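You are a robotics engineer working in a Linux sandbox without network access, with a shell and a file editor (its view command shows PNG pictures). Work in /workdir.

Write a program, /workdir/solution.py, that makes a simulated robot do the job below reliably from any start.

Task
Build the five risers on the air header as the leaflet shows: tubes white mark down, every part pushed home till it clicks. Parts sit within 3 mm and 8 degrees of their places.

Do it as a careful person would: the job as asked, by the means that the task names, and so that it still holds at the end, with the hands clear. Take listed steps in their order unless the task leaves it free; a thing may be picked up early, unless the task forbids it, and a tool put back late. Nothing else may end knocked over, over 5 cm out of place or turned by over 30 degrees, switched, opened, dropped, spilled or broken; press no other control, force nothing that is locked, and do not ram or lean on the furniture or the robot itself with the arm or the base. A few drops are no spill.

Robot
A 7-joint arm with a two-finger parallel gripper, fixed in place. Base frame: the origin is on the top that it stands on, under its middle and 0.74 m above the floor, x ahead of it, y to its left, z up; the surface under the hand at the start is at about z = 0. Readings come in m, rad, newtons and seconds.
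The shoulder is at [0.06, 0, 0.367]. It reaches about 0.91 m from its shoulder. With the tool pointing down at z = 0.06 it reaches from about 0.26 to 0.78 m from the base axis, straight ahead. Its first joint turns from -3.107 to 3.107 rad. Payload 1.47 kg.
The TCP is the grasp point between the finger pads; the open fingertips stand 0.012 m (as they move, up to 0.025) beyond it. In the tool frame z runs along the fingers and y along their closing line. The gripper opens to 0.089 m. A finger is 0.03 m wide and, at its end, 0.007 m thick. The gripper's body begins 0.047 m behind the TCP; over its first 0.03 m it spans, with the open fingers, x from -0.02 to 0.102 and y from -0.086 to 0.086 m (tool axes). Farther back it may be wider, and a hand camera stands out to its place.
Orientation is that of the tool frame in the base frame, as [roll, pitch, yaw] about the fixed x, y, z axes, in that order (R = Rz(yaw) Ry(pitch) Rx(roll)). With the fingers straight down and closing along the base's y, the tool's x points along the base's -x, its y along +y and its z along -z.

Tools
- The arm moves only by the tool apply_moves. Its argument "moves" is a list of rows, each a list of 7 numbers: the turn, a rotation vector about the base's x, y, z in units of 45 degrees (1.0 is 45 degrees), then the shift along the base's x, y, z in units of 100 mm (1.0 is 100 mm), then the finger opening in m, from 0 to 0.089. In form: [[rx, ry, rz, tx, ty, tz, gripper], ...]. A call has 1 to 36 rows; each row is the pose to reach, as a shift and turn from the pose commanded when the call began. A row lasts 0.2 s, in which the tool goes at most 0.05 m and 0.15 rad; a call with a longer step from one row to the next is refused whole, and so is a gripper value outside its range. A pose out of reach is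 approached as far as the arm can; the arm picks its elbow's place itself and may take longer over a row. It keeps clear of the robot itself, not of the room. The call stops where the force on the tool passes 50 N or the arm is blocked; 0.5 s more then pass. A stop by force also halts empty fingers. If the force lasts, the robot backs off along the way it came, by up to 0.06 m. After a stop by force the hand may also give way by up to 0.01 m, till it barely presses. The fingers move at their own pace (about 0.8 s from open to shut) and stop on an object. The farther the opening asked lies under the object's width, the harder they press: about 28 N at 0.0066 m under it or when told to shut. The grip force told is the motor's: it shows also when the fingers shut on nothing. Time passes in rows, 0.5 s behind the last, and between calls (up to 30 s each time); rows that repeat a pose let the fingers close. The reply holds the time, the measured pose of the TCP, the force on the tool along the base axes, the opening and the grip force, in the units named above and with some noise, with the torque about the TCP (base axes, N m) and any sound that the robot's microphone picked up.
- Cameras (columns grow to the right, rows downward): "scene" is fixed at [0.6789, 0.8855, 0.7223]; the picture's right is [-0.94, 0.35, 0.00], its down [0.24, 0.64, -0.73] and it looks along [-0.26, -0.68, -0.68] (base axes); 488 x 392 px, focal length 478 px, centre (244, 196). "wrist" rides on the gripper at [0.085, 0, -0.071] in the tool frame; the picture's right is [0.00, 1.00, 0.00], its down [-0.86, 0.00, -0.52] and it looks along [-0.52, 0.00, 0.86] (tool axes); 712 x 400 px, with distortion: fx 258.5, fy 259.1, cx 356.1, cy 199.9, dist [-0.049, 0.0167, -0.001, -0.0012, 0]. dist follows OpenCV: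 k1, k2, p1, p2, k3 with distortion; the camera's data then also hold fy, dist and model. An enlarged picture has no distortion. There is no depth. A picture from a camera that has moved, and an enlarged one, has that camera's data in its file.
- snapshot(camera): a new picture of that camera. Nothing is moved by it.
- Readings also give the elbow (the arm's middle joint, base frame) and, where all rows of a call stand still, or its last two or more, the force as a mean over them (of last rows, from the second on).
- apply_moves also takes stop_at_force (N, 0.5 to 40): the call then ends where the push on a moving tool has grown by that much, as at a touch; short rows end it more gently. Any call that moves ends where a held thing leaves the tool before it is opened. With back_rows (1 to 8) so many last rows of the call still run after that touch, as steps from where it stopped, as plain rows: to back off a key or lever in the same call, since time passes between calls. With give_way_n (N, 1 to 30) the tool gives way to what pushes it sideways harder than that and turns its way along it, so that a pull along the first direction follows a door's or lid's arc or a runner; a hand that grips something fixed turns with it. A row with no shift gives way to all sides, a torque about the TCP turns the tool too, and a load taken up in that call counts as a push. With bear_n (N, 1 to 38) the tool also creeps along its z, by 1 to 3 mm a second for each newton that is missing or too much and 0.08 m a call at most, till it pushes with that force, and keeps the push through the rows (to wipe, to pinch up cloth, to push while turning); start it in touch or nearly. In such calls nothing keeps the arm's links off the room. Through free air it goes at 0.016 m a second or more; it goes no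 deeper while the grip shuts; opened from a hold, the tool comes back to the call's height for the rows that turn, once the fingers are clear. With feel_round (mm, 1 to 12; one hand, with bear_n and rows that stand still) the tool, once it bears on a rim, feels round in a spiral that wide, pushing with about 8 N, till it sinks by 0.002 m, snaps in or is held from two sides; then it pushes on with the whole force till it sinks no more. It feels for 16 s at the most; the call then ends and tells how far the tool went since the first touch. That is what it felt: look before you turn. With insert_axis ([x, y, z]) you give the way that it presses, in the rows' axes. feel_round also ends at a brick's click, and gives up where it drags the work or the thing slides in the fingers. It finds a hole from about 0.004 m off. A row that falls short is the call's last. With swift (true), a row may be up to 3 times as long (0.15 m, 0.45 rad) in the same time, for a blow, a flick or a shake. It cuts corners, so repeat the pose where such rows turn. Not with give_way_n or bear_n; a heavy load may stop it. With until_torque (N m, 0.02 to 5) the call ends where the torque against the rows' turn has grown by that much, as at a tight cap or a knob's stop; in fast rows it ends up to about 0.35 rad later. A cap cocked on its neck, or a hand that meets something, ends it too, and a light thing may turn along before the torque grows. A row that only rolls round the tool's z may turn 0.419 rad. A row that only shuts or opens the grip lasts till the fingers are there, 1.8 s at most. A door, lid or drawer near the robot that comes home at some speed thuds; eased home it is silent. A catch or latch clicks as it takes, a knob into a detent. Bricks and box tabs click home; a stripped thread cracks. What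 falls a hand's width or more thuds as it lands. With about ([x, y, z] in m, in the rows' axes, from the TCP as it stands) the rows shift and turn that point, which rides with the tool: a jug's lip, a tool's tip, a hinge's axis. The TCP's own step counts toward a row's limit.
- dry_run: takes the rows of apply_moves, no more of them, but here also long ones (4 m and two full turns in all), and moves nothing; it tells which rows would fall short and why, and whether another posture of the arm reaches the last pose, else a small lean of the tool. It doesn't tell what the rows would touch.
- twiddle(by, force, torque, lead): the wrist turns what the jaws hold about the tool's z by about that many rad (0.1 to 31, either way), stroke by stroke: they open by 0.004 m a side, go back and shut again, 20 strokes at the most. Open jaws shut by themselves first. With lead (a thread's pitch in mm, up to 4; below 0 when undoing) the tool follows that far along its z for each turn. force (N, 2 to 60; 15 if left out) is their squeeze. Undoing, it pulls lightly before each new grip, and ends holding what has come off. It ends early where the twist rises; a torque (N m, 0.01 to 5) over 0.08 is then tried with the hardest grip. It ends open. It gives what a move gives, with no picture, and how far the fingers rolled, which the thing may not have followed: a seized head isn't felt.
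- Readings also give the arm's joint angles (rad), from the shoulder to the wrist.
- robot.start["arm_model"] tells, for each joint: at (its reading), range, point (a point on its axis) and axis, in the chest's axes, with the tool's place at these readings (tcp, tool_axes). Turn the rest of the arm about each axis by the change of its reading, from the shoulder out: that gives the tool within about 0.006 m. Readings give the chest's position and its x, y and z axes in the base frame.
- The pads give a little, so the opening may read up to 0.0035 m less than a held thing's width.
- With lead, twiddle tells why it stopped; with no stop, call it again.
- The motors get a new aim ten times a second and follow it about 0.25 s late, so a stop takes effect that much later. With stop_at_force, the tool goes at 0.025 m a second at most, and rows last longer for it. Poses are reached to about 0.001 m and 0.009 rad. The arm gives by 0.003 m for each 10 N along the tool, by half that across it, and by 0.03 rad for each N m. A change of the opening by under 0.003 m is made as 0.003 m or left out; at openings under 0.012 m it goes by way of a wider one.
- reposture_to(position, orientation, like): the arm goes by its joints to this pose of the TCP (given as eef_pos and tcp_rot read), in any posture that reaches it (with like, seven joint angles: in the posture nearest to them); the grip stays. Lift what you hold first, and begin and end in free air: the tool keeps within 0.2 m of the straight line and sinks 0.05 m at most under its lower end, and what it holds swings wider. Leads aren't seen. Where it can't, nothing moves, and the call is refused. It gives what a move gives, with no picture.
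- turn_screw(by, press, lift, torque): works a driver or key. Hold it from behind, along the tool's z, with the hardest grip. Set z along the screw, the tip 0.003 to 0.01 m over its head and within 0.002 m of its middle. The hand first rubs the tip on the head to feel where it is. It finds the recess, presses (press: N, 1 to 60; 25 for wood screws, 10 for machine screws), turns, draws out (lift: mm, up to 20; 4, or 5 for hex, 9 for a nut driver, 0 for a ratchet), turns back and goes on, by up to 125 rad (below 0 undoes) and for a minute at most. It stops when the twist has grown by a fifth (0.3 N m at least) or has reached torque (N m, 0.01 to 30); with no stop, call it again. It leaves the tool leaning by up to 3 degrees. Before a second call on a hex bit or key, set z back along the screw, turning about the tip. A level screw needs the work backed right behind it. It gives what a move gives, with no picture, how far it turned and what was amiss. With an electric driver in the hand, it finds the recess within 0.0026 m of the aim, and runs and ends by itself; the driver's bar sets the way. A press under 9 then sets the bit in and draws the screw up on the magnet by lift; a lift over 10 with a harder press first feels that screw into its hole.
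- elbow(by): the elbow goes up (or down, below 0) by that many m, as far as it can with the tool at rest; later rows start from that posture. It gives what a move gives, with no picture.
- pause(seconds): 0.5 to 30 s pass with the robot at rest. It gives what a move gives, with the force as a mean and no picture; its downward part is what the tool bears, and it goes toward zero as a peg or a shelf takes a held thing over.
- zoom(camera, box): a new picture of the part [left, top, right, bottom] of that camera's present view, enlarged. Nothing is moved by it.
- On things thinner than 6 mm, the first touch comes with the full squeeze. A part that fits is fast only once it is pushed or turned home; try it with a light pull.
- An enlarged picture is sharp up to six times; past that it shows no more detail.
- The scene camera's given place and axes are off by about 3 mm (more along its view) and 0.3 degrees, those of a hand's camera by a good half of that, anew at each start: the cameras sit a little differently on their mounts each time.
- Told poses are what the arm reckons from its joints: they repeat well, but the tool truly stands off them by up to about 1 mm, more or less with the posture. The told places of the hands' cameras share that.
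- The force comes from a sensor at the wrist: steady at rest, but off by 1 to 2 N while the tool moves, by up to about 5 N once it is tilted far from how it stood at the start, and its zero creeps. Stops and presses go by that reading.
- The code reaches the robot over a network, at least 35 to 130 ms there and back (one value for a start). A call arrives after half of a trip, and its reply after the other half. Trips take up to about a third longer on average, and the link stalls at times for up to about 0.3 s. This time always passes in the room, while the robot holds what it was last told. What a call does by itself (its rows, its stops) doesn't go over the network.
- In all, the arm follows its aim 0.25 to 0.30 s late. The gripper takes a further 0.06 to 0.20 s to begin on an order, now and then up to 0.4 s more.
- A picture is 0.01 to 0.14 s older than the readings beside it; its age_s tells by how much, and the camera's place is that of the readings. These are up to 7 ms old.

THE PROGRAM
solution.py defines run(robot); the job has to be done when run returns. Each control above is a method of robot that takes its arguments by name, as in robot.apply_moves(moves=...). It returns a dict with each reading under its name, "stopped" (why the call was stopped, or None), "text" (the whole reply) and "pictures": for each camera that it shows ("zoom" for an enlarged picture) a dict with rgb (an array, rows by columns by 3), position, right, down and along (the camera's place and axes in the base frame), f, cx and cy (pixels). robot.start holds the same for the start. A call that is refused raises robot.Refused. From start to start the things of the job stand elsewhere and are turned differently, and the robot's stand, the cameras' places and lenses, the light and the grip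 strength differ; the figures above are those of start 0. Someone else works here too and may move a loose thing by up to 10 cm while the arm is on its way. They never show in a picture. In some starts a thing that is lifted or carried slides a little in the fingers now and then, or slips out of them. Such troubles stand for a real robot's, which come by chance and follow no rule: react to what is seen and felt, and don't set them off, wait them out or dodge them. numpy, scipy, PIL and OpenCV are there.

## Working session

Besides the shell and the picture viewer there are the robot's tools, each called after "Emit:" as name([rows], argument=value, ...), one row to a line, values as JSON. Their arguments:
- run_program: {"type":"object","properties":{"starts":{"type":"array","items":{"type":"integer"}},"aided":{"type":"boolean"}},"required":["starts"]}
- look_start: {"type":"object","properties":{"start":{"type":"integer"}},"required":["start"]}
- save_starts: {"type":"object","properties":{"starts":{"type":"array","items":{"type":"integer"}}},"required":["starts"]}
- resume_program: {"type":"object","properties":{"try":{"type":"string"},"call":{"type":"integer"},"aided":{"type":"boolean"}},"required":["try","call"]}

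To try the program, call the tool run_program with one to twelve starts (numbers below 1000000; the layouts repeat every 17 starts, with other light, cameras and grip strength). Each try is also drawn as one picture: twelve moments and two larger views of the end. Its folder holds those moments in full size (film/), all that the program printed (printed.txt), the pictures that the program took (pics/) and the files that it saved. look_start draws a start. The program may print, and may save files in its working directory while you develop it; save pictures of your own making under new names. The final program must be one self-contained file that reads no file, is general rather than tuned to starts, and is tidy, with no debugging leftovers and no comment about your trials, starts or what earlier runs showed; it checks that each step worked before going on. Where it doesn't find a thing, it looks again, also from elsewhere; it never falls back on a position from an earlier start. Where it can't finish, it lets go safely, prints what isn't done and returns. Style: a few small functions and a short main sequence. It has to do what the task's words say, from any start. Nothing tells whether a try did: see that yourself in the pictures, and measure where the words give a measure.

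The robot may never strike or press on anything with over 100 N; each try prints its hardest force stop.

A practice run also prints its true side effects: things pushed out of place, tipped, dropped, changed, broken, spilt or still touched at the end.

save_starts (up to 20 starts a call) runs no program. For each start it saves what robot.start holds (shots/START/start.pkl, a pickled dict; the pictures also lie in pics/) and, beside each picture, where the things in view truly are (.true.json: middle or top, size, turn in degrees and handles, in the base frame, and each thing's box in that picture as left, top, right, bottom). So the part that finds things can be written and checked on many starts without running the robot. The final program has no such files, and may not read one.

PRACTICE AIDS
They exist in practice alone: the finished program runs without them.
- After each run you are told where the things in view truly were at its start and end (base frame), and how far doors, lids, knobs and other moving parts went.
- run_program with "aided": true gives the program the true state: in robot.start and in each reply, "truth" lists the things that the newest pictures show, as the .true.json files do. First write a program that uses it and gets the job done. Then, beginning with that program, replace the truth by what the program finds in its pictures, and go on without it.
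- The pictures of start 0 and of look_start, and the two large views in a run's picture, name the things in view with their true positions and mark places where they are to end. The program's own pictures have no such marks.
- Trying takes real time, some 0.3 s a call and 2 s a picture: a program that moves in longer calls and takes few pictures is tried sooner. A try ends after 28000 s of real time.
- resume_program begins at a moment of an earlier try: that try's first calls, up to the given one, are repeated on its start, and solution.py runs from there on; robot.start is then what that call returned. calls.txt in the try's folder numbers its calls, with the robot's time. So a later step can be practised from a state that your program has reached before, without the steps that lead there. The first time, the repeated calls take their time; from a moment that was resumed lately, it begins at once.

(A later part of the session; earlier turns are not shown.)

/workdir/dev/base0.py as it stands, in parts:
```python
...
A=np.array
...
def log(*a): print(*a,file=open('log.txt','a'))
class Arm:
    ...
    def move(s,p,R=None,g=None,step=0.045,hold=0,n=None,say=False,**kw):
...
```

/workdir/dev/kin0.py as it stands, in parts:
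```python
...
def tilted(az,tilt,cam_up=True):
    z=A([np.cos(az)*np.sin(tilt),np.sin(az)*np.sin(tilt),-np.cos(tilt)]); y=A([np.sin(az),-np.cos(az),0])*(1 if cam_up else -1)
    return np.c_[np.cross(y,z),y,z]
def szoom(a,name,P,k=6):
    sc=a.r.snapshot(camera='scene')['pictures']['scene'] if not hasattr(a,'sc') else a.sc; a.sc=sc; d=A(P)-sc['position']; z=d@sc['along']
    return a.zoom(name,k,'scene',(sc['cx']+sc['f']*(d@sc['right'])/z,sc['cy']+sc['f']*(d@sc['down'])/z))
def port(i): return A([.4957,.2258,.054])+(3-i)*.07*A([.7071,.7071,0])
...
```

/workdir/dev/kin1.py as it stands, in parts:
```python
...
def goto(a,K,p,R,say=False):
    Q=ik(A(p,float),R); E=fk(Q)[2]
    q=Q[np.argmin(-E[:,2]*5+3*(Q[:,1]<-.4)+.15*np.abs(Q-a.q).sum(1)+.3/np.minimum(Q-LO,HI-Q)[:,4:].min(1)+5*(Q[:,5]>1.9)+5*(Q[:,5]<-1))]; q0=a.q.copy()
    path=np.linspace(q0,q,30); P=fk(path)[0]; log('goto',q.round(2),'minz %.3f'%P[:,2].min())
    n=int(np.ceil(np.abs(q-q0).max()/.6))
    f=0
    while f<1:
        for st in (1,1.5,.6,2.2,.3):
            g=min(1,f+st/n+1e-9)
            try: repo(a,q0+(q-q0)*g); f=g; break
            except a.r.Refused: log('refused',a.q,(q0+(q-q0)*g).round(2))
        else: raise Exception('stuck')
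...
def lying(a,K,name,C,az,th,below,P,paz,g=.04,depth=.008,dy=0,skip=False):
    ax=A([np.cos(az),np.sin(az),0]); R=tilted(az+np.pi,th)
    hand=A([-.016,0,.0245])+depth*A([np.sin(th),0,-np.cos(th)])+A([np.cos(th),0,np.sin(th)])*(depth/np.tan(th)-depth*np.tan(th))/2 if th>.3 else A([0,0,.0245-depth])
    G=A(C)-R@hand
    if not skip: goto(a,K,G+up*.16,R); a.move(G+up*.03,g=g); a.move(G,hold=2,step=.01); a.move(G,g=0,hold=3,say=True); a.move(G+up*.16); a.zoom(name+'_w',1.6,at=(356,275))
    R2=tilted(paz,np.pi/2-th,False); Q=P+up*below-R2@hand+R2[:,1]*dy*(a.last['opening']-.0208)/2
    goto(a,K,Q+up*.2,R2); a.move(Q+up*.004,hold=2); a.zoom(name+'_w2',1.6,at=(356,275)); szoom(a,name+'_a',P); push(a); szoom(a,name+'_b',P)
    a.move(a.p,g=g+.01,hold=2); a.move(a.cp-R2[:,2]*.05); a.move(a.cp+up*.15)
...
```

Emit:
resume_program(try="018_start0", call=252, aided=true)

```text
start 0: the program ran to its end; ended at 417 s after 25 calls; force stops 0; side effects: none; picture: runs/019_start0/film.png
truly, at the start (base frame, m): short blue tube middle [0.688, 0.46, 0.031], turned -135.0 degrees; green-banded check valve middle [0.327, -0.12, 0.01], turned -107.0 degrees; short blue tube middle [0.66, 0.432, 0.031], turned -135.0 degrees; push-in gauge middle [0.517, 0.035, 0.022], turned 122.0 degrees; long blue tube middle [0.752, 0.397, 0.044], turned -135.0 degrees; red-handled valve middle [0.208, 0.069, 0.012], turned 88.0 degrees; short blue tube middle [0.631, 0.404, 0.031], turned -135.0 degrees; push-in coupler middle [0.393, -0.063, 0.01], turned 157.0 degrees; yellow dust plug middle [0.602, 0.171, 0.01], turned 108.0 degrees; long blue tube middle [0.723, 0.368, 0.044], turned -135.0 degrees; black end cap middle [0.433, 0.269, 0.01], turned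 -111.0 degrees; long blue tube middle [0.695, 0.34, 0.044], turned -135.0 degrees; red-handled valve middle [0.254, 0.114, 0.01], turned 11.0 degrees; short blue tube middle [0.72, 0.429, 0.031], turned -135.0 degrees; push-in coupler middle [0.265, -0.065, 0.02], turned 131.0 degrees; yellow dust plug middle [0.312, -0.177, 0.01], turned 116.0 degrees
truly, at the end (base frame, m): short blue tube middle [0.688, 0.46, 0.031], turned -135.0 degrees; green-banded check valve middle [0.594, 0.325, 0.098], turned 83.0 degrees; short blue tube middle [0.66, 0.432, 0.031], turned -135.0 degrees; push-in gauge middle [0.517, 0.035, 0.022], turned 122.0 degrees; long blue tube middle [0.544, 0.276, 0.075], turned -120.0 degrees; red-handled valve middle [0.208, 0.069, 0.012], turned 88.0 degrees; short blue tube middle [0.396, 0.127, 0.062], turned -136.0 degrees; push-in coupler middle [0.393, -0.063, 0.01], turned 157.0 degrees; yellow dust plug middle [0.602, 0.171, 0.01], turned 108.0 degrees; long blue tube middle [0.495, 0.226, 0.075], turned -135.0 degrees; black end cap middle [0.495, 0.226, 0.111], turned 65.0 degrees; long blue tube middle [0.445, 0.177, 0.075], turned -136.0 degrees; red-handled valve middle [0.553, 0.149, 0.01], turned -53.0 degrees; short blue tube middle [0.72, 0.429, 0.031], turned -135.0 degrees; push-in coupler middle [0.265, -0.065, 0.02], turned 131.0 degrees; short blue tube middle [0.692, 0.4, 0.031], turned -135.0 degrees
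```

```bash
cd /workdir; cat runs/019_start0/log.txt; python3 -c "
import cv2,numpy as np
I=[cv2.imread('runs/019_start0/%s.png'%n) for n in ['white_0','white_1','white_2','end']]
cv2.imwrite('tmp/a.png',np.vstack([np.hstack(I[:2]),np.hstack(I[2:])]))
"
```

```text
goto [-0.36 -0.22  0.73  2.6   0.22  0.72 -2.16] minz 0.206
t=392.5 p [396.8 127.6 126. ] err [0.1 0.8 0. ] [-0.2 -0.1 -0. ] F [-0.6, -0.3, 0.2] T [-0.06, 0.02, -0.01] open 0.0199 28.2 []
t=398.2 p [396.4 127.1 125.6] err [-0.3  0.3 -0.4] [-0.3  0.  -0.1] F [-1.8, 0.7, 0.8] T [-0.08, 0.11, -0.01] open 0.0199 27.8 []
white dp [ 0.3 -0.1  0. ] cmd [ 0.  -0.2 -2.6] F [-3.  -1.7  8.1] T [-0.09  0.2   0.01] False
white dp [ 0.6 -0.1 -0.1] cmd [-1.  -0.6 -5.5] F [-4.  -2.1 13.1] T [-0.06  0.23  0.  ] False
white dp [ 0.6 -0.1 -0.1] cmd [-2.1 -1.1 -7.5] F [-4.4 -1.9 17.5] T [-0.09  0.26 -0.02] False
white dp [ 0.5 -0.2 -0.2] cmd [-3.  -1.5 -9.4] F [-4.4 -1.5 21.6] T [-0.12  0.29 -0.02] False
white dp [ 0.5 -0.3 -0.2] cmd [ -4.1  -1.8 -11.4] F [-4.3 -1.2 25.7] T [-0.09  0.29 -0.01] False
white dp [ 1.   0.  -0.4] cmd [ -5.7  -2.4 -13.2] F [-3.7 -2.  28.9] T [-0.16  0.12 -0.04] False
white dp [ 1.1 -0.1 -0.6] cmd [ -6.7  -2.8 -15. ] F [-4.2 -2.3 33.7] T [-0.19  0.17 -0.03] False
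white dp [ 0.7 -0.3 -1.6] cmd [ -7.4  -3.2 -16. ] F [-3.8 -2.  36.8] T [-0.14  0.2  -0.04] False
t=412.7 p [396.7 127.4 132. ] err [-0.   0.6  0. ] [ 0.1 -0.1 -0. ] F [-0.3, 0.0, -0.2] T [-0.09, 0.0, -0.01] open 0.0199 28.2 []
[]
```

View /workdir/tmp/a.png

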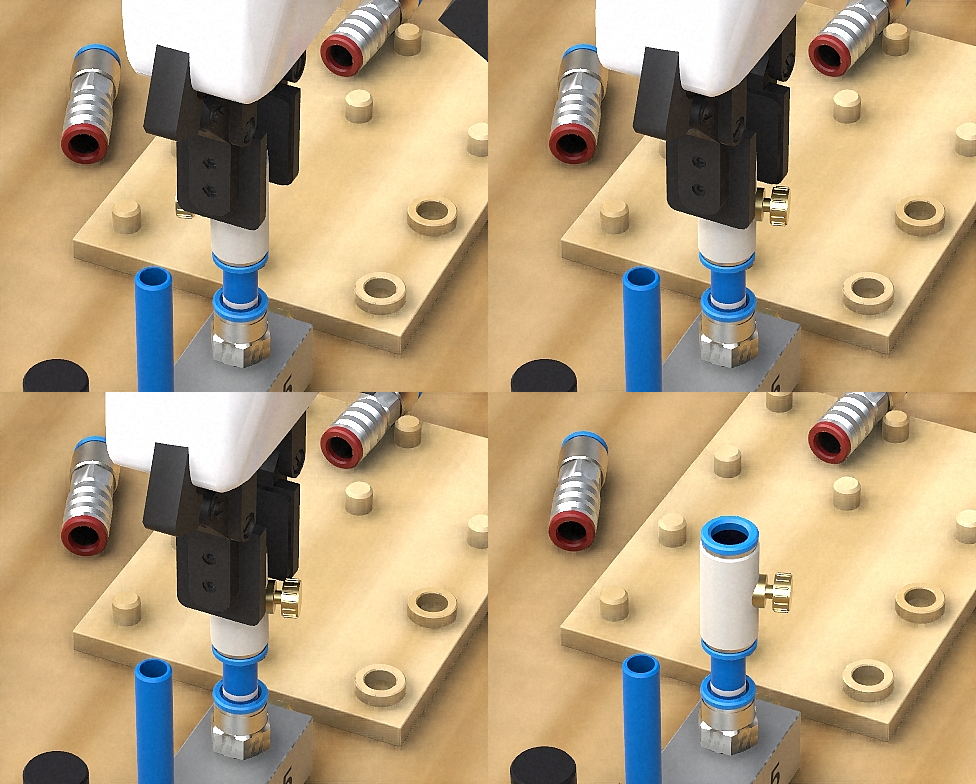

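```bash
cd /workdir; tail -n 12 runs/016_start0/solution.py; grep -n "" runs/016_start0/calls.txt | sed -n '100,135p'; python3 - <<'E'
import pickle
for n in ['top_white','top_red1','white']:
    p=pickle.load(open(f'runs/007_start0/{n}.pkl','rb'))
    print(n,p['truth'], p['right'],p['down'],p['position'])
E
grep -h snap runs/01[0-5]*/log.txt | cut -c1-100
```

```text
    if not skip: goto(a,K,G+up*.16,R); a.move(G+up*.03,g=g); a.move(G,hold=2,step=.01); a.move(G,g=0,hold=3,say=True); a.move(G+up*.16); a.zoom(name+'_w',1.6,at=(356,275))
    R2=tilted(paz,np.pi/2-th,False); Q=P+up*below-R2@hand+R2[:,1]*dy*(a.last['opening']-.0208)/2
    goto(a,K,Q+up*.2,R2); a.move(Q+up*.004,hold=2); a.zoom(name+'_w2',1.6,at=(356,275)); szoom(a,name+'_a',P); push(a); szoom(a,name+'_b',P)
    a.move(a.p,g=g+.01,hold=2); a.move(a.cp-R2[:,2]*.05); a.move(a.cp+up*.15)
def run(robot):
    a=Arm(robot);K=None; rad=np.radians; a.g=0
    log('green'); lying(a,K,'green',[.327,-.12,.01],rad(163),rad(20),.025,port(1)+up*.034,rad(-5),depth=.008,skip=True)
    truth(a,'green')
    log('white flipped'); lying(a,K,'white',[.338,.216,.01],rad(44),rad(10),.023,port(5)+up*.034,rad(-25),g=.05,dy=-1)
    truth(a,'white')
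    log('cap'); lying(a,K,'cap',A([.433,.269,.01])+.002*A([-.93,.36,0]),rad(159),rad(40),.015,port(3)+up*.060,rad(-25))
    truth(a,'cap')
100:100 194.1 s zoom
101:101 194.2 s snapshot
102:102 194.2 s zoom
103:103 198.8 s apply_moves
104:104 198.8 s zoom
105:105 200.9 s apply_moves
106:106 202.1 s apply_moves
107:107 203.5 s apply_moves
108:108 203.5 s snapshot
109:109 205.0 s reposture_to
110:110 206.5 s reposture_to
111:111 208.1 s reposture_to
112:112 209.6 s reposture_to
113:113 210.8 s apply_moves
114:114 212.4 s apply_moves
115:115 214.2 s apply_moves
116:116 215.6 s apply_moves
117:117 215.7 s zoom
118:118 217.1 s reposture_to
119:119 218.5 s reposture_to
120:120 220.0 s reposture_to
121:121 221.4 s reposture_to
122:122 223.4 s apply_moves
123:123 223.4 s zoom
124:124 223.5 s zoom
125:125 240.5 s apply_moves
126:126 241.8 s apply_moves
127:127 242.0 s zoom
128:128 244.1 s apply_moves
129:129 244.9 s apply_moves
130:130 246.4 s apply_moves
131:131 246.4 s snapshot
132:132 247.8 s reposture_to
133:133 249.2 s reposture_to
134:134 250.6 s reposture_to
135:135 251.9 s reposture_to
top_white [{'name': 'short blue tube', 'centre': [0.688, 0.46, 0.031], 'size': [0.013, 0.013, 0.052], 'yaw': -135.0, 'tilt': 0, 'foot_top_z': [0.005, 0.057]}, {'name': 'green-banded check valve', 'centre': [0.327, -0.12, 0.01], 'size': [0.021, 0.02, 0.05], 'yaw': -107.0, 'tilt': 90, 'foot_top_z': [0.0, 0.02]}, {'name': 'short blue tube', 'centre': [0.66, 0.432, 0.031], 'size': [0.013, 0.013, 0.052], 'yaw': -135.0, 'tilt': 0, 'foot_top_z': [0.005, 0.057]}, {'name': 'push-in gauge', 'centre': [0.517, 0.035, 0.022], 'size': [0.042, 0.042, 0.044], 'yaw': 122.0, 'tilt': 0, 'foot_top_z': [0.0, 0.044]}, {'name': 'long blue tube', 'centre': [0.752, 0.397, 0.044], 'size': [0.013, 0.013, 0.078], 'yaw':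 -135.0, 'tilt': 0, 'foot_top_z': [0.005, 0.083]}, {'name': 'red-handled valve', 'centre': [0.208, 0.069, 0.012], 'size': [0.021, 0.033, 0.056], 'yaw': 88.0, 'tilt': 90, 'foot_top_z': [-0.003, 0.027]}, {'name': 'short blue tube', 'centre': [0.631, 0.404, 0.031], 'size': [0.013, 0.013, 0.052], 'yaw': -135.0, 'tilt': 0, 'foot_top_z': [0.005, 0.057]}, {'name': 'push-in coupler', 'centre': [0.393, -0.063, 0.01], 'size': [0.021, 0.02, 0.06], 'yaw': 157.0, 'tilt': 90, 'foot_top_z': [0.0, 0.02]}, {'name': 'yellow dust plug', 'centre': [0.602, 0.171, 0.01], 'size': [0.018, 0.018, 0.019], 'yaw': 108.0, 'tilt': 0, 'foot_top_z': [0.0, 0.019]}, {'name': 'long blue tube', 'centre': [0.723, 0.368, 0.044], 'size': [0.013, 0.013, 0.078], 'yaw': -135.0, 'tilt': 0, 'foot_top_z': [0.005, 0.083]}, {'name': 'black end cap', 'centre': [0.433, 0.269, 0.01], 'size': [0.021, 0.02, 0.026], 'yaw': -111.0, 'tilt': 90, 'foot_top_z': [0.0, 0.02]}, {'name': 'long blue tube', 'centre': [0.695, 0.34, 0.044], 'size': [0.013, 0.013, 0.078], 'yaw': -135.0, 'tilt': 0, 'foot_top_z': [0.005, 0.083]}, {'name': 'red-handled valve', 'centre': [0.254, 0.114, 0.01], 'size': [0.021, 0.033, 0.056], 'yaw': 11.0, 'tilt': 90, 'foot_top_z': [-0.003, 0.022]}, {'name': 'short blue tube', 'centre': [0.72, 0.429, 0.031], 'size': [0.013, 0.013, 0.052], 'yaw': -135.0, 'tilt': 0, 'foot_top_z': [0.005, 0.057]}, {'name': 'push-in coupler', 'centre': [0.265, -0.065, 0.02], 'size': [0.021, 0.02, 0.06], 'yaw': 131.0, 'tilt': 90, 'foot_top_z': [0.01, 0.03]}, {'name': 'yellow dust plug', 'centre': [0.312, -0.177, 0.01], 'size': [0.018, 0.018, 0.019], 'yaw': 116.0, 'tilt': 0, 'foot_top_z': [0.0, 0.019]}] [-0.0016  1.     -0.0024] [ 1.0e+00  1.6e-03 -3.0e-04] [0.3391 0.2164 0.2605]
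top_red1 [{'name': 'short blue tube', 'centre': [0.688, 0.46, 0.031], 'size': [0.013, 0.013, 0.052], 'yaw': -135.0, 'tilt': 0, 'foot_top_z': [0.005, 0.057]}, {'name': 'green-banded check valve', 'centre': [0.327, -0.12, 0.01], 'size': [0.021, 0.02, 0.05], 'yaw': -107.0, 'tilt': 90, 'foot_top_z': [0.0, 0.02]}, {'name': 'short blue tube', 'centre': [0.66, 0.432, 0.031], 'size': [0.013, 0.013, 0.052], 'yaw': -135.0, 'tilt': 0, 'foot_top_z': [0.005, 0.057]}, {'name': 'push-in gauge', 'centre': [0.517, 0.035, 0.022], 'size': [0.042, 0.042, 0.044], 'yaw': 122.0, 'tilt': 0, 'foot_top_z': [0.0, 0.044]}, {'name': 'long blue tube', 'centre': [0.752, 0.397, 0.044], 'size': [0.013, 0.013, 0.078], 'yaw': -135.0, 'tilt': 0, 'foot_top_z': [0.005, 0.083]}, {'name': 'red-handled valve', 'centre': [0.208, 0.069, 0.012], 'size': [0.021, 0.033, 0.056], 'yaw': 88.0, 'tilt': 90, 'foot_top_z': [-0.003, 0.027]}, {'name': 'short blue tube', 'centre': [0.631, 0.404, 0.031], 'size': [0.013, 0.013, 0.052], 'yaw': -135.0, 'tilt': 0, 'foot_top_z': [0.005, 0.057]}, {'name': 'push-in coupler', 'centre': [0.393, -0.063, 0.01], 'size': [0.021, 0.02, 0.06], 'yaw': 157.0, 'tilt': 90, 'foot_top_z': [0.0, 0.02]}, {'name': 'yellow dust plug', 'centre': [0.602, 0.171, 0.01], 'size': [0.018, 0.018, 0.019], 'yaw': 108.0, 'tilt': 0, 'foot_top_z': [0.0, 0.019]}, {'name': 'long blue tube', 'centre': [0.723, 0.368, 0.044], 'size': [0.013, 0.013, 0.078], 'yaw': -135.0, 'tilt': 0, 'foot_top_z': [0.005, 0.083]}, {'name': 'black end cap', 'centre': [0.433, 0.269, 0.01], 'size': [0.021, 0.02, 0.026], 'yaw': -111.0, 'tilt': 90, 'foot_top_z': [0.0, 0.02]}, {'name': 'long blue tube', 'centre': [0.695, 0.34, 0.044], 'size': [0.013, 0.013, 0.078], 'yaw': -135.0, 'tilt': 0, 'foot_top_z': [0.005, 0.083]}, {'name': 'red-handled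 valve', 'centre': [0.254, 0.114, 0.01], 'size': [0.021, 0.033, 0.056], 'yaw': 11.0, 'tilt': 90, 'foot_top_z': [-0.003, 0.022]}, {'name': 'short blue tube', 'centre': [0.72, 0.429, 0.031], 'size': [0.013, 0.013, 0.052], 'yaw': -135.0, 'tilt': 0, 'foot_top_z': [0.005, 0.057]}, {'name': 'push-in coupler', 'centre': [0.265, -0.065, 0.02], 'size': [0.021, 0.02, 0.06], 'yaw': 131.0, 'tilt': 90, 'foot_top_z': [0.01, 0.03]}, {'name': 'yellow dust plug', 'centre': [0.312, -0.177, 0.01], 'size': [0.018, 0.018, 0.019], 'yaw': 116.0, 'tilt': 0, 'foot_top_z': [0.0, 0.019]}] [ 0.002   1.     -0.0035] [ 1.e+00 -2.e-03  9.e-04] [0.2543 0.1145 0.261 ]
white [{'name': 'short blue tube', 'centre': [0.688, 0.46, 0.031], 'size': [0.013, 0.013, 0.052], 'yaw': -135.0, 'tilt': 0, 'foot_top_z': [0.005, 0.057]}, {'name': 'green-banded check valve', 'centre': [0.327, -0.12, 0.01], 'size': [0.021, 0.02, 0.05], 'yaw': -107.0, 'tilt': 90, 'foot_top_z': [0.0, 0.02]}, {'name': 'short blue tube', 'centre': [0.66, 0.432, 0.031], 'size': [0.013, 0.013, 0.052], 'yaw': -135.0, 'tilt': 0, 'foot_top_z': [0.005, 0.057]}, {'name': 'push-in gauge', 'centre': [0.517, 0.035, 0.022], 'size': [0.042, 0.042, 0.044], 'yaw': 122.0, 'tilt': 0, 'foot_top_z': [0.0, 0.044]}, {'name': 'long blue tube', 'centre': [0.752, 0.397, 0.044], 'size': [0.013, 0.013, 0.078], 'yaw': -135.0, 'tilt': 0, 'foot_top_z': [0.005, 0.083]}, {'name': 'red-handled valve', 'centre': [0.208, 0.069, 0.012], 'size': [0.021, 0.033, 0.056], 'yaw': 88.0, 'tilt': 90, 'foot_top_z': [-0.003, 0.027]}, {'name': 'short blue tube', 'centre': [0.631, 0.404, 0.031], 'size': [0.013, 0.013, 0.052], 'yaw': -135.0, 'tilt': 0, 'foot_top_z': [0.005, 0.057]}, {'name': 'push-in coupler', 'centre': [0.393, -0.063, 0.01], 'size': [0.021, 0.02, 0.06], 'yaw': 157.0, 'tilt':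 90, 'foot_top_z': [0.0, 0.02]}, {'name': 'yellow dust plug', 'centre': [0.602, 0.171, 0.01], 'size': [0.018, 0.018, 0.019], 'yaw': 108.0, 'tilt': 0, 'foot_top_z': [0.0, 0.019]}, {'name': 'long blue tube', 'centre': [0.723, 0.368, 0.044], 'size': [0.013, 0.013, 0.078], 'yaw': -135.0, 'tilt': 0, 'foot_top_z': [0.005, 0.083]}, {'name': 'black end cap', 'centre': [0.433, 0.269, 0.01], 'size': [0.021, 0.02, 0.026], 'yaw': -111.0, 'tilt': 90, 'foot_top_z': [0.0, 0.02]}, {'name': 'long blue tube', 'centre': [0.695, 0.34, 0.044], 'size': [0.013, 0.013, 0.078], 'yaw': -135.0, 'tilt': 0, 'foot_top_z': [0.005, 0.083]}, {'name': 'red-handled valve', 'centre': [0.254, 0.114, 0.01], 'size': [0.021, 0.033, 0.056], 'yaw': 11.0, 'tilt': 90, 'foot_top_z': [-0.003, 0.022]}, {'name': 'short blue tube', 'centre': [0.72, 0.429, 0.031], 'size': [0.013, 0.013, 0.052], 'yaw': -135.0, 'tilt': 0, 'foot_top_z': [0.005, 0.057]}, {'name': 'push-in coupler', 'centre': [0.265, -0.065, 0.02], 'size': [0.021, 0.02, 0.06], 'yaw': 131.0, 'tilt': 90, 'foot_top_z': [0.01, 0.03]}, {'name': 'yellow dust plug', 'centre': [0.312, -0.177, 0.01], 'size': [0.018, 0.018, 0.019], 'yaw': 116.0, 'tilt': 0, 'foot_top_z': [0.0, 0.019]}] [-0.9368  0.3498  0.    ] [ 0.2391  0.6403 -0.73  ] [0.6789 0.8855 0.7223]
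```

```bash
cd /workdir; tail -2 runs/019_start0/calls.txt; grep -l snap runs/*/printed.txt runs/*/log.txt;  cat > dev/r.py <<'E'
def run(robot):
    a=Arm(robot);K=None; rad=np.radians
    R=tilted(rad(-45),0); G=port(5)*[1,1,0]+up*(.122+.002)
    goto(a,None,G+up*.08,R); a.move(G,g=.045,hold=1); a.move(G,g=0,hold=2,say=True)
    for az in range(-45,-110,-7):
        a.move(G,tilted(rad(az),0),hold=1)
        r=a.move(G+A([-.0045,-.002,-.0105]),hold=2)
        log(az,a.p,r['mean force'],'snap' in r['text'])
        if 'snap' in r['text']: break
        a.move(G,hold=1)
    a.move(G,hold=2);szoom(a,'end',port(5)+up*.04); a.move(G+up*.006,hold=2,say=True);a.move(G,hold=2); a.move(a.cp,g=.045,hold=2); a.move(a.cp+up*.1)
    szoom(a,'end2',port(5)+up*.04)
E
cat dev/base0.py dev/kin0.py dev/kin1.py dev/r.py > solution.py
```

```text
276 416.9 s zoom
277 417.0 s zoom
runs/006_start0/log.txt
runs/007_start0/log.txt
runs/009_start0/log.txt
runs/016_start0/log.txt
```

Emit:
resume_program(try="019_start0", call=277)

```text
start 0: the program ran to its end; ended at 460 s after 41 calls; force stops 0; side effects: none; picture: runs/020_start0/film.png
truly, at the start (base frame, m): short blue tube middle [0.688, 0.46, 0.031], turned -135.0 degrees; green-banded check valve middle [0.327, -0.12, 0.01], turned -107.0 degrees; short blue tube middle [0.66, 0.432, 0.031], turned -135.0 degrees; push-in gauge middle [0.517, 0.035, 0.022], turned 122.0 degrees; long blue tube middle [0.752, 0.397, 0.044], turned -135.0 degrees; red-handled valve middle [0.208, 0.069, 0.012], turned 88.0 degrees; short blue tube middle [0.631, 0.404, 0.031], turned -135.0 degrees; push-in coupler middle [0.393, -0.063, 0.01], turned 157.0 degrees; yellow dust plug middle [0.602, 0.171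, 0.01], turned 108.0 degrees; long blue tube middle [0.723, 0.368, 0.044], turned -135.0 degrees; black end cap middle [0.433, 0.269, 0.01], turned -111.0 degrees; long blue tube middle [0.695, 0.34, 0.044], turned -135.0 degrees; red-handled valve middle [0.254, 0.114, 0.01], turned 11.0 degrees; short blue tube middle [0.72, 0.429, 0.031], turned -135.0 degrees; push-in coupler middle [0.265, -0.065, 0.02], turned 131.0 degrees; yellow dust plug middle [0.312, -0.177, 0.01], turned 116.0 degrees
truly, at the end (base frame, m): short blue tube middle [0.688, 0.46, 0.031], turned -135.0 degrees; green-banded check valve middle [0.594, 0.325, 0.098], turned 83.0 degrees; short blue tube middle [0.66, 0.432, 0.031], turned -135.0 degrees; push-in gauge middle [0.517, 0.035, 0.022], turned 122.0 degrees; long blue tube middle [0.544, 0.276, 0.075], turned -120.0 degrees; red-handled valve middle [0.208, 0.069, 0.012], turned 88.0 degrees; short blue tube middle [0.396, 0.127, 0.062], turned -136.0 degrees; push-in coupler middle [0.393, -0.063, 0.01], turned 157.0 degrees; yellow dust plug middle [0.602, 0.171, 0.01], turned 108.0 degrees; long blue tube middle [0.495, 0.226, 0.075], turned -135.0 degrees; black end cap middle [0.495, 0.226, 0.111], turned 65.0 degrees; long blue tube middle [0.445, 0.177, 0.075], turned -136.0 degrees; red-handled valve middle [0.553, 0.149, 0.01], turned -53.0 degrees; short blue tube middle [0.72, 0.429, 0.031], turned -135.0 degrees; push-in coupler middle [0.265, -0.065, 0.02], turned 131.0 degrees; yellow dust plug middle [0.312, -0.177, 0.01], turned 116.0 degrees
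```

```bash
cd /workdir; cat runs/020_start0/log.txt; grep snap runs/00[679]*/log.txt | cut -c1-130;  python3 -c "
import cv2,numpy as np
I=[cv2.imread('runs/020_start0/%s.png'%n) for n in ['end','end2']]
cv2.imwrite('tmp/a.png',np.hstack(I[:2]))
"
```

```text
goto [ 0.14 -0.16  0.22  2.61  0.06  0.69  1.1 ] minz 0.204
t=421.1 p [396.7 127.7 123.8] err [-0.   0.9 -0.2] [0.1 0.  0. ] F [-0.4, 0.1, 0.3] T [-0.05, -0.02, 0.0] open 0.0199 27.6 []
-45 [0.3966 0.1274 0.1238] [-3.71, 0.76, 22.11] False
-52 [0.3966 0.1275 0.1237] [-2.8, -0.45, 22.09] False
-59 [0.3969 0.1275 0.1237] [-3.84, -0.4, 22.56] False
-66 [0.3965 0.1274 0.1237] [-2.33, 0.32, 21.19] False
-73 [0.3968 0.1274 0.1237] [-3.11, -0.33, 21.56] False
-80 [0.3966 0.1273 0.1236] [-3.73, -1.42, 21.53] False
-87 [0.3966 0.1274 0.1235] [-2.79, -0.92, 21.36] False
-94 [0.3966 0.1275 0.1235] [-2.44, -0.83, 21.15] False
-101 [0.3967 0.1273 0.1235] [-3.26, -0.54, 20.93] False
-108 [0.3965 0.1275 0.1235] [-2.74, -0.63, 21.32] False
t=456.0 p [396.8 127.3 129.6] err [ 0.1  0.5 -0.4] [-0.   0.2 -0. ] F [-2.0, -0.1, -0.5] T [-0.1, 0.01, -0.01] open 0.0199 27.6 []
runs/006_start0/log.txt:move t=69.0 p [588.7 320.   88.2] err [-0.4  0.8 10.6] [ 0.1 -0.1 -0. ] F [-8.7, -3.6, 17.8] T [-0.13, 0.1
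runs/006_start0/log.txt:move t=101.7 p [439.8 171.5 113.4] err [ 0.2 -0.3  5.8] [-0.1 -0.2 -0. ] F [-4.3, -2.6, 17.3] T [-0.07, 0.
runs/007_start0/log.txt:t=34.7 p [396.8 127.5  88.5] err [  0.    0.6 -16.2] [-0.1  1.5 -0.7] F [-1.3, -0.4, -1.6] T [0.0, -0.14, 
runs/007_start0/log.txt:t=53.7 p [588.8 319.9  87.6] err [ -0.5   0.5 -14.6] [ 0.3 -0.4  0.2] F [-1.1, -0.1, 1.1] T [0.06, -0.07, 
runs/007_start0/log.txt:t=74.5 p [439.7 171.4 113.1] err [  1.3  -2.5 -16.7] [ 1.1 -1.6 -0.3] F [-0.7, -0.4, 1.5] T [0.06, -0.1, -
runs/007_start0/log.txt:t=98.1 p [491.1 221.7 113.5] err [ -2.3   3.8 -16.6] [ 1.4 -0.4  0.3] F [-2.9, -0.3, 1.7] T [0.02, -0.17, 
runs/009_start0/log.txt:t=167.8 p [550.1 281.2  96. ] err [  4.2   3.5 -22. ] [ 0.8 -0.6  0.6] F [-4.4, -2.5, 25.5] T [-0.15, 0.21
```

View /workdir/tmp/a.png

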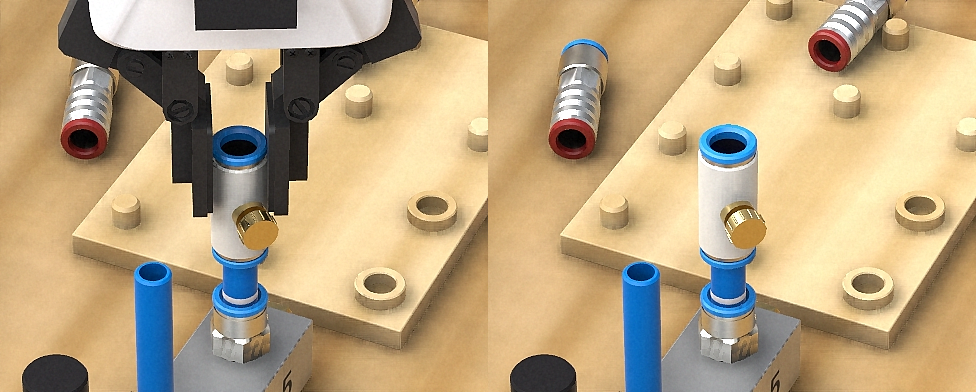

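```bash
cd /workdir; cat > dev/r.py <<'E'
def run(robot):
    a=Arm(robot);K=None; rad=np.radians
    log('white other'); lying(a,K,'white',[.338,.216,.01],rad(44-180),rad(20),.025,port(5)+up*.034,rad(-15),g=.05,dy=1)
    szoom(a,'end2',port(5)+up*.04)
E
cat dev/base0.py dev/kin0.py dev/kin1.py dev/r.py > solution.py
```

```text
(no output)
```

Emit:
resume_program(try="016_start0", call=108)

```text
start 0: the program crashed; ended at 224 s after 28 calls; force stops 1, the hardest at 82 N; side effects: pf flow52 is still touched; picture: runs/021_start0/film.png
truly, at the start (base frame, m): short blue tube middle [0.688, 0.46, 0.031], turned -135.0 degrees; green-banded check valve middle [0.327, -0.12, 0.01], turned -107.0 degrees; short blue tube middle [0.66, 0.432, 0.031], turned -135.0 degrees; push-in gauge middle [0.517, 0.035, 0.022], turned 122.0 degrees; long blue tube middle [0.752, 0.397, 0.044], turned -135.0 degrees; red-handled valve middle [0.208, 0.069, 0.012], turned 88.0 degrees; short blue tube middle [0.631, 0.404, 0.031], turned -135.0 degrees; push-in coupler middle [0.393, -0.063, 0.01], turned 157.0 degrees; yellow dust plug middle [0.602, 0.171, 0.01], turned 108.0 degrees; long blue tube middle [0.723, 0.368, 0.044], turned -135.0 degrees; black end cap middle [0.433, 0.269, 0.01], turned -111.0 degrees; long blue tube middle [0.695, 0.34, 0.044], turned -135.0 degrees; red-handled valve middle [0.254, 0.114, 0.01], turned 11.0 degrees; short blue tube middle [0.72, 0.429, 0.031], turned -135.0 degrees; push-in coupler middle [0.265, -0.065, 0.02], turned 131.0 degrees; yellow dust plug middle [0.312, -0.177, 0.01], turned 116.0 degrees
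truly, at the end (base frame, m): short blue tube middle [0.688, 0.46, 0.031], turned -135.0 degrees; green-banded check valve middle [0.594, 0.325, 0.098], turned 83.0 degrees; short blue tube middle [0.66, 0.432, 0.031], turned -135.0 degrees; push-in gauge middle [0.517, 0.035, 0.022], turned 122.0 degrees; long blue tube middle [0.544, 0.276, 0.075], turned -120.0 degrees; red-handled valve middle [0.208, 0.069, 0.012], turned 88.0 degrees; short blue tube middle [0.396, 0.127, 0.062], turned -136.0 degrees; push-in coupler middle [0.393, -0.063, 0.01], turned 157.0 degrees; yellow dust plug middle [0.602, 0.171, 0.01], turned 108.0 degrees; long blue tube middle [0.495, 0.226, 0.075], turned -135.0 degrees; black end cap middle [0.433, 0.269, 0.01], turned -111.0 degrees; long blue tube middle [0.445, 0.177, 0.075], turned -136.0 degrees; red-handled valve middle [0.254, 0.114, 0.01], turned 11.0 degrees; short blue tube middle [0.72, 0.429, 0.031], turned -135.0 degrees; push-in coupler middle [0.265, -0.065, 0.02], turned 131.0 degrees; yellow dust plug middle [0.312, -0.177, 0.01], turned 116.0 degrees
Traceback (most recent call last):
  File "solution.py", line 174, in run
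    log('white other'); lying(a,K,'white',[.338,.216,.01],rad(44-180),rad(20),.025,port(5)+up*.034,rad(-15),g=.05,dy=1)
                        ~~~~~^^^^^^^^^^^^^^^^^^^^^^^^^^^^^^^^^^^^^^^^^^^^^^^^^^^^^^^^^^^^^^^^^^^^^^^^^^^^^^^^^^^^^^^^^^
  File "solution.py", line 156, in lying
    goto(a,K,Q+up*.2,R2); a.move(Q+up*.004,hold=2); a.zoom(name+'_w2',1.6,at=(356,275)); szoom(a,name+'_a',P); push(a); szoom(a,name+'_b',P)
    ~~~~^^^^^^^^^^^^^^^^
  File "solution.py", line 146, in goto
    else: raise Exception('stuck')
          ^^^^^^^^^^^^^^^^^^^^^^^^
Exception: stuck
```

```bash
cd /workdir; cat runs/021_start0/log.txt;  python3 -c "
import cv2,numpy as np
I=[cv2.imread('runs/021_start0/%s.png'%n) for n in ['white_a','white_b','end2']]
cv2.imwrite('tmp/a.png',np.hstack(I))
"
```

```text
white other
goto [ 0.34 -0.31  0.46  2.91  0.67  0.2  -0.61] minz 0.143
t=214.7 p [335.7 213.7  31.1] err [-0.2 -0.3  0.6] [-0.1  0.   0.2] F [-0.5, 0.5, 0.4] T [-0.07, -0.03, -0.02] open 0.0329 28.0 []
goto [ 2.67  0.95 -1.45  2.69  2.34 -0.39  2.33] minz 0.077
refused [ 1.272  0.188 -0.309  2.838  1.278 -0.047  0.623] [ 1.74  0.45 -0.7   2.78  1.68 -0.16  1.15]
refused [ 1.272  0.188 -0.309  2.838  1.278 -0.047  0.623] [ 1.98  0.57 -0.88  2.76  1.84 -0.22  1.44]
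refused [ 1.522  0.339 -0.503  2.805  1.508 -0.133  0.949] [ 2.02  0.6  -0.92  2.75  1.88 -0.23  1.5 ]
refused [ 1.522  0.339 -0.503  2.805  1.508 -0.133  0.949] [ 2.26  0.73 -1.11  2.73  2.04 -0.29  1.8 ]
refused [ 1.827  0.494 -0.761  2.77   1.742 -0.188  1.269] [ 2.3   0.75 -1.15  2.73  2.08 -0.3   1.86]
refused [ 1.827  0.494 -0.761  2.77   1.742 -0.188  1.269] [ 2.53  0.88 -1.34  2.7   2.24 -0.36  2.15]
refused [ 1.827  0.494 -0.761  2.77   1.742 -0.188  1.269] [ 2.12  0.65 -1.    2.74  1.94 -0.25  1.62]
refused [ 1.827  0.494 -0.761  2.77   1.742 -0.188  1.269] [ 2.67  0.95 -1.45  2.69  2.34 -0.39  2.33]
refused [ 1.974  0.567 -0.88   2.759  1.84  -0.223  1.452] [ 2.44  0.83 -1.26  2.71  2.18 -0.34  2.03]
refused [ 1.974  0.567 -0.88   2.759  1.84  -0.223  1.452] [ 2.67  0.95 -1.45  2.69  2.34 -0.39  2.33]
refused [ 1.974  0.567 -0.88   2.759  1.84  -0.223  1.452] [ 2.26  0.73 -1.11  2.73  2.04 -0.29  1.8 ]
refused [ 1.974  0.567 -0.88   2.759  1.84  -0.223  1.452] [ 2.67  0.95 -1.45  2.69  2.34 -0.39  2.33]
refused [ 1.974  0.567 -0.88   2.759  1.84  -0.223  1.452] [ 2.12  0.65 -1.    2.74  1.94 -0.25  1.62][ WARN:0@0.009] global loadsave.cpp:275 findDecoder imread_('runs/021_start0/white_a.png'): can't open/read file: check file path/integrity
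[ WARN:0@0.010] global loadsave.cpp:275 findDecoder imread_('runs/021_start0/white_b.png'): can't open/read file: check file path/integrity
[ WARN:0@0.010] global loadsave.cpp:275 findDecoder imread_('runs/021_start0/end2.png'): can't open/read file: check file path/integrity
Traceback (most recent call last):
  File "<string>", line 4, in <module>
    cv2.imwrite('tmp/a.png',np.hstack(I))
    ~~~~~~~~~~~^^^^^^^^^^^^^^^^^^^^^^^^^^
cv2.error: OpenCV(4.12.0) :-1: error: (-5:Bad argument) in function 'imwrite'
> Overload resolution failed:
>  - img data type = object is not supported
>  - Expected Ptr<cv::UMat> for argument 'img'
```

View /workdir/tmp/a.png

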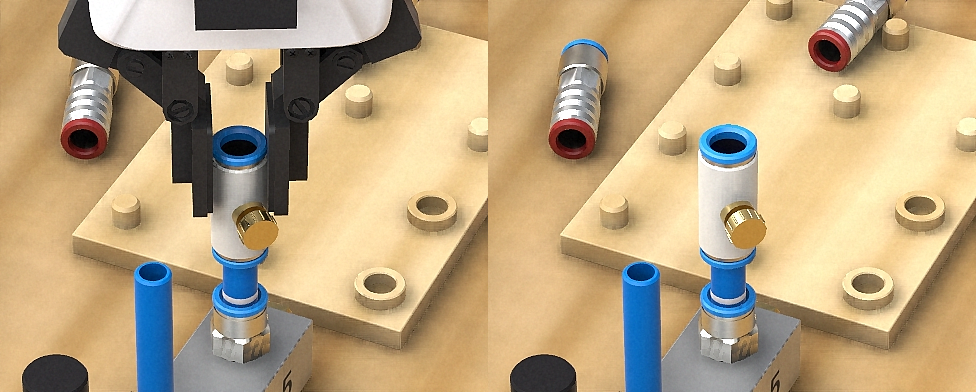

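```bash
cd /workdir; sed -i 's/+5\*(Q\[:,5\]<-1))\]/+5*(Q[:,5]<-1)+5*(np.abs(Q[:,0])>1.8))]/' dev/kin1.py; grep -c "np.abs(Q\[:,0\])>1.8" dev/kin1.py; sed -i 's/rad(-15)/rad(-40)/' dev/r.py
cat dev/base0.py dev/kin0.py dev/kin1.py dev/r.py > solution.py
```

```text
1
```

Emit:
resume_program(try="016_start0", call=108)

```text
start 0: the program ran to its end; ended at 242 s after 33 calls; force stops 0; side effects: none; picture: runs/022_start0/film.png
truly, at the start (base frame, m): short blue tube middle [0.688, 0.46, 0.031], turned -135.0 degrees; green-banded check valve middle [0.327, -0.12, 0.01], turned -107.0 degrees; short blue tube middle [0.66, 0.432, 0.031], turned -135.0 degrees; push-in gauge middle [0.517, 0.035, 0.022], turned 122.0 degrees; long blue tube middle [0.752, 0.397, 0.044], turned -135.0 degrees; red-handled valve middle [0.208, 0.069, 0.012], turned 88.0 degrees; short blue tube middle [0.631, 0.404, 0.031], turned -135.0 degrees; push-in coupler middle [0.393, -0.063, 0.01], turned 157.0 degrees; yellow dust plug middle [0.602, 0.171, 0.01], turned 108.0 degrees; long blue tube middle [0.723, 0.368, 0.044], turned -135.0 degrees; black end cap middle [0.433, 0.269, 0.01], turned -111.0 degrees; long blue tube middle [0.695, 0.34, 0.044], turned -135.0 degrees; red-handled valve middle [0.254, 0.114, 0.01], turned 11.0 degrees; short blue tube middle [0.72, 0.429, 0.031], turned -135.0 degrees; push-in coupler middle [0.265, -0.065, 0.02], turned 131.0 degrees; yellow dust plug middle [0.312, -0.177, 0.01], turned 116.0 degrees
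truly, at the end (base frame, m): short blue tube middle [0.688, 0.46, 0.031], turned -135.0 degrees; green-banded check valve middle [0.594, 0.325, 0.098], turned 83.0 degrees; short blue tube middle [0.66, 0.432, 0.031], turned -135.0 degrees; push-in gauge middle [0.517, 0.035, 0.022], turned 122.0 degrees; long blue tube middle [0.544, 0.276, 0.075], turned -120.0 degrees; red-handled valve middle [0.208, 0.069, 0.012], turned 88.0 degrees; short blue tube middle [0.396, 0.127, 0.062], turned -136.0 degrees; push-in coupler middle [0.393, -0.063, 0.01], turned 157.0 degrees; yellow dust plug middle [0.602, 0.171, 0.01], turned 108.0 degrees; long blue tube middle [0.495, 0.226, 0.075], turned -135.0 degrees; black end cap middle [0.433, 0.269, 0.01], turned -111.0 degrees; long blue tube middle [0.445, 0.177, 0.075], turned -136.0 degrees; red-handled valve middle [0.254, 0.114, 0.01], turned 11.0 degrees; short blue tube middle [0.72, 0.429, 0.031], turned -135.0 degrees; push-in coupler middle [0.265, -0.065, 0.02], turned 131.0 degrees; yellow dust plug middle [0.312, -0.177, 0.01], turned 116.0 degrees
```

```bash
cd /workdir; cat runs/022_start0/log.txt;  python3 -c "
import cv2,numpy as np
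I=[cv2.imread('runs/022_start0/%s.png'%n) for n in ['white_a','white_b','end2']]
cv2.imwrite('tmp/a.png',np.hstack(I))
"
```

```text
white other
goto [ 0.34 -0.31  0.46  2.91  0.67  0.2  -0.61] minz 0.143
t=214.7 p [335.7 213.7  31.1] err [-0.2 -0.3  0.6] [-0.1  0.   0.2] F [-0.5, 0.5, 0.4] T [-0.07, -0.03, -0.02] open 0.0329 28.0 []
goto [ 0.21 -0.3   0.82  2.65 -1.08  1.24 -0.78] minz 0.176
t=225.2 p [384.4 144.9 101.1] err [-0.5  0.3  3.2] [-0.  -0.2 -0.1] F [-0.5, 0.5, 1.2] T [-0.04, 0.01, -0.06] open 0.0329 28.0 ["stopped in row 6: the force on the tool changed by as much as was asked; the commanded pose now lies on the row's line, as far along as the tool got"]
 dp [ 0.2  0.4 -0.3] cmd [-0.1 -0.3 -2.7] F [-1.3 -0.6  8.4] T [-0.13  0.   -0.03] False
 dp [ 0.5  0.5 -0.7] cmd [-0.7 -0.5 -5.3] F [-2.6  0.1 16.2] T [-0.23 -0.06 -0.05] False
 dp [ 0.5  0.8 -1.1] cmd [-1.4 -0.8 -6.9] F [-1.9 -0.3 20.3] T [-0.32 -0.12 -0.1 ] False
 dp [ 0.6  0.9 -1.4] cmd [-2.  -1.  -8.6] F [-2.3 -0.3 24.5] T [-0.36 -0.18 -0.07] False
 dp [-0.1  1.1 -4.3] cmd [-1.8 -1.2 -7.7] F [-0.7 -0.  23.4] T [-0.33 -0.22  0.  ] False
 dp [ 0.   0.7 -6.4] cmd [-2.1 -0.9 -7.6] F [-1.4  0.4 22. ] T [-0.4  -0.26 -0.03] False
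 dp [-0.3  1.  -7. ] cmd [-2.2 -1.1 -9. ] F [-0.6 -0.  25.1] T [-0.47 -0.3  -0.05] False
 dp [-0.8  1.  -9.5] cmd [-1.8 -1.1 -8.5] F [-1.4  0.1 23.8] T [-0.4  -0.18 -0.03] False
```

View /workdir/tmp/a.png

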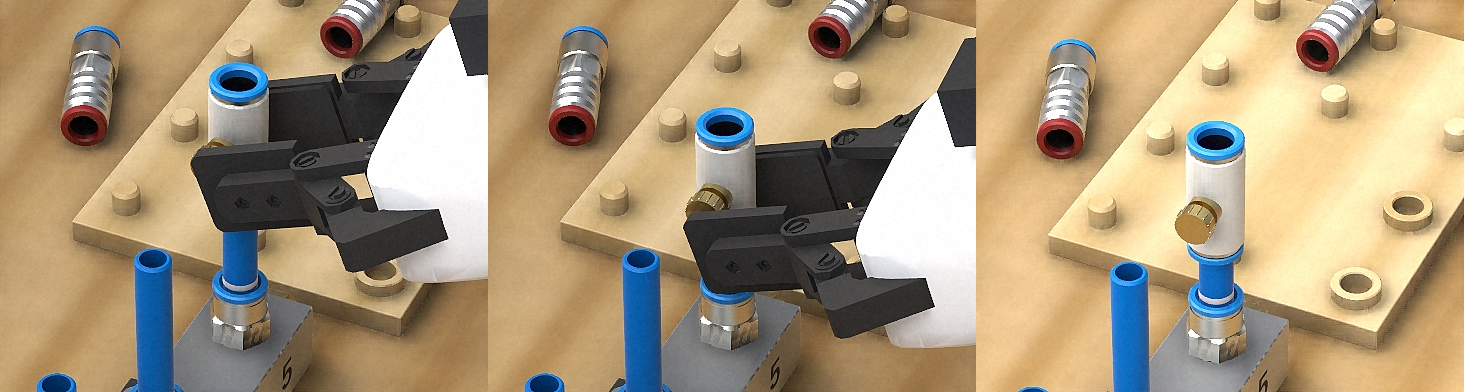

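```bash
cd /workdir; tail -1 runs/022_start0/calls.txt;  cat > dev/r.py <<'E'
def run(robot):
    a=Arm(robot);K=None; rad=np.radians
    R=tilted(rad(40),0); G=port(5)*[1,1,0]+up*(.122+.002)
    goto(a,None,G+up*.08,R); a.move(G,g=.045,hold=1); a.move(G,g=0,hold=2,say=True)
    for az in range(40,200,7):
        a.move(G,tilted(rad(az),0),hold=1)
        r=a.move(G+A([-.0045,-.002,-.0105]),hold=2)
        log(az,a.p,r['mean force'],'snap' in r['text'])
        if 'snap' in r['text']: break
        a.move(G,hold=1)
    a.move(G,hold=2);szoom(a,'end',port(5)+up*.04); a.move(G+up*.006,hold=2,say=True);a.move(G,hold=2); a.move(a.cp,g=.045,hold=2); a.move(a.cp+up*.1)
    szoom(a,'end2',port(5)+up*.04)
E
cat dev/base0.py dev/kin0.py dev/kin1.py dev/r.py > solution.py
```

```text
141 242.0 s zoom
```

Emit:
resume_program(try="022_start0", call=141)

```text
start 0: the program ran to its end; ended at 331 s after 82 calls; force stops 0; side effects: none; picture: runs/023_start0/film.png
truly, at the start (base frame, m): short blue tube middle [0.688, 0.46, 0.031], turned -135.0 degrees; green-banded check valve middle [0.327, -0.12, 0.01], turned -107.0 degrees; short blue tube middle [0.66, 0.432, 0.031], turned -135.0 degrees; push-in gauge middle [0.517, 0.035, 0.022], turned 122.0 degrees; long blue tube middle [0.752, 0.397, 0.044], turned -135.0 degrees; red-handled valve middle [0.208, 0.069, 0.012], turned 88.0 degrees; short blue tube middle [0.631, 0.404, 0.031], turned -135.0 degrees; push-in coupler middle [0.393, -0.063, 0.01], turned 157.0 degrees; yellow dust plug middle [0.602, 0.171, 0.01], turned 108.0 degrees; long blue tube middle [0.723, 0.368, 0.044], turned -135.0 degrees; black end cap middle [0.433, 0.269, 0.01], turned -111.0 degrees; long blue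 tube middle [0.695, 0.34, 0.044], turned -135.0 degrees; red-handled valve middle [0.254, 0.114, 0.01], turned 11.0 degrees; short blue tube middle [0.72, 0.429, 0.031], turned -135.0 degrees; push-in coupler middle [0.265, -0.065, 0.02], turned 131.0 degrees; yellow dust plug middle [0.312, -0.177, 0.01], turned 116.0 degrees
truly, at the end (base frame, m): short blue tube middle [0.688, 0.46, 0.031], turned -135.0 degrees; green-banded check valve middle [0.594, 0.325, 0.098], turned 83.0 degrees; short blue tube middle [0.66, 0.432, 0.031], turned -135.0 degrees; push-in gauge middle [0.517, 0.035, 0.022], turned 122.0 degrees; long blue tube middle [0.544, 0.276, 0.075], turned -120.0 degrees; red-handled valve middle [0.208, 0.069, 0.012], turned 88.0 degrees; short blue tube middle [0.396, 0.127, 0.062], turned -136.0 degrees; push-in coupler middle [0.393, -0.063, 0.01], turned 157.0 degrees; yellow dust plug middle [0.602, 0.171, 0.01], turned 108.0 degrees; long blue tube middle [0.495, 0.226, 0.075], turned -135.0 degrees; black end cap middle [0.433, 0.269, 0.01], turned -111.0 degrees; long blue tube middle [0.445, 0.177, 0.075], turned -136.0 degrees; red-handled valve middle [0.254, 0.114, 0.01], turned 11.0 degrees; short blue tube middle [0.72, 0.429, 0.031], turned -135.0 degrees; push-in coupler middle [0.265, -0.065, 0.02], turned 131.0 degrees; short blue tube middle [0.692, 0.4, 0.031], turned -135.0 degrees
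```

```bash
cd /workdir; cat runs/023_start0/log.txt;  python3 -c "
import cv2,numpy as np
I=[cv2.imread('runs/023_start0/%s.png'%n) for n in ['end','end2']]
cv2.imwrite('tmp/a.png',np.hstack(I))
"
```

```text
goto [-0.17 -0.18  0.54  2.61  0.15  0.7  -0.45] minz 0.181
t=248.7 p [396.  126.9 124. ] err [-0.7  0.1  0. ] [-0.   0.1  0.2] F [-0.3, 0.3, 0.4] T [-0.05, -0.04, -0.01] open 0.0208 28.0 []
40 [0.3968 0.127  0.1236] [-2.91, 0.87, 23.17] False
47 [0.3967 0.1269 0.1233] [-2.73, 1.11, 23.31] False
54 [0.3966 0.1271 0.1232] [-1.98, 1.28, 21.64] False
61 [0.3967 0.1271 0.1231] [-2.64, 0.96, 22.34] False
68 [0.3966 0.1271 0.1229] [-2.75, 1.41, 21.93] False
75 [0.3964 0.1272 0.1229] [-3.09, 0.71, 23.11] False
82 [0.3964 0.1266 0.1227] [-3.43, 0.88, 22.61] False
89 [0.3961 0.1266 0.1225] [-2.88, 0.61, 22.29] False
96 [0.3964 0.1268 0.1224] [-2.92, 0.21, 21.46] False
103 [0.3964 0.1266 0.1221] [-3.65, -0.19, 22.44] False
110 [0.3964 0.1266 0.122 ] [-2.26, -0.05, 20.84] False
117 [0.3965 0.1265 0.1221] [-2.14, -0.13, 21.88] False
124 [0.3968 0.1268 0.1218] [-2.19, -0.55, 22.03] False
131 [0.3965 0.1267 0.1221] [-2.23, -0.3, 21.75] False
138 [0.3966 0.127  0.1219] [-2.38, -0.86, 22.49] False
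145 [0.3968 0.1269 0.122 ] [-2.59, -0.41, 22.79] False
152 [0.3969 0.1269 0.1221] [-2.1, -0.44, 22.0] False
159 [0.3971 0.127  0.1219] [-3.05, -0.14, 23.55] False
166 [0.397  0.127  0.1218] [-2.87, -0.24, 23.66] False
173 [0.3969 0.127  0.1218] [-2.74, -0.49, 23.97] False
180 [0.3969 0.1269 0.1219] [-2.89, -0.37, 24.29] False
187 [0.397  0.1267 0.1217] [-2.84, -0.22, 24.91] False
194 [0.3971 0.1269 0.1216] [-3.19, -0.18, 25.22] False
t=325.9 p [396.5 126.9 130.5] err [-0.2  0.1  0.5] [ 0.1 -0.1  0. ] F [-0.1, -0.1, -0.3] T [0.01, -0.01, -0.01] open 0.0204 27.8 []
```

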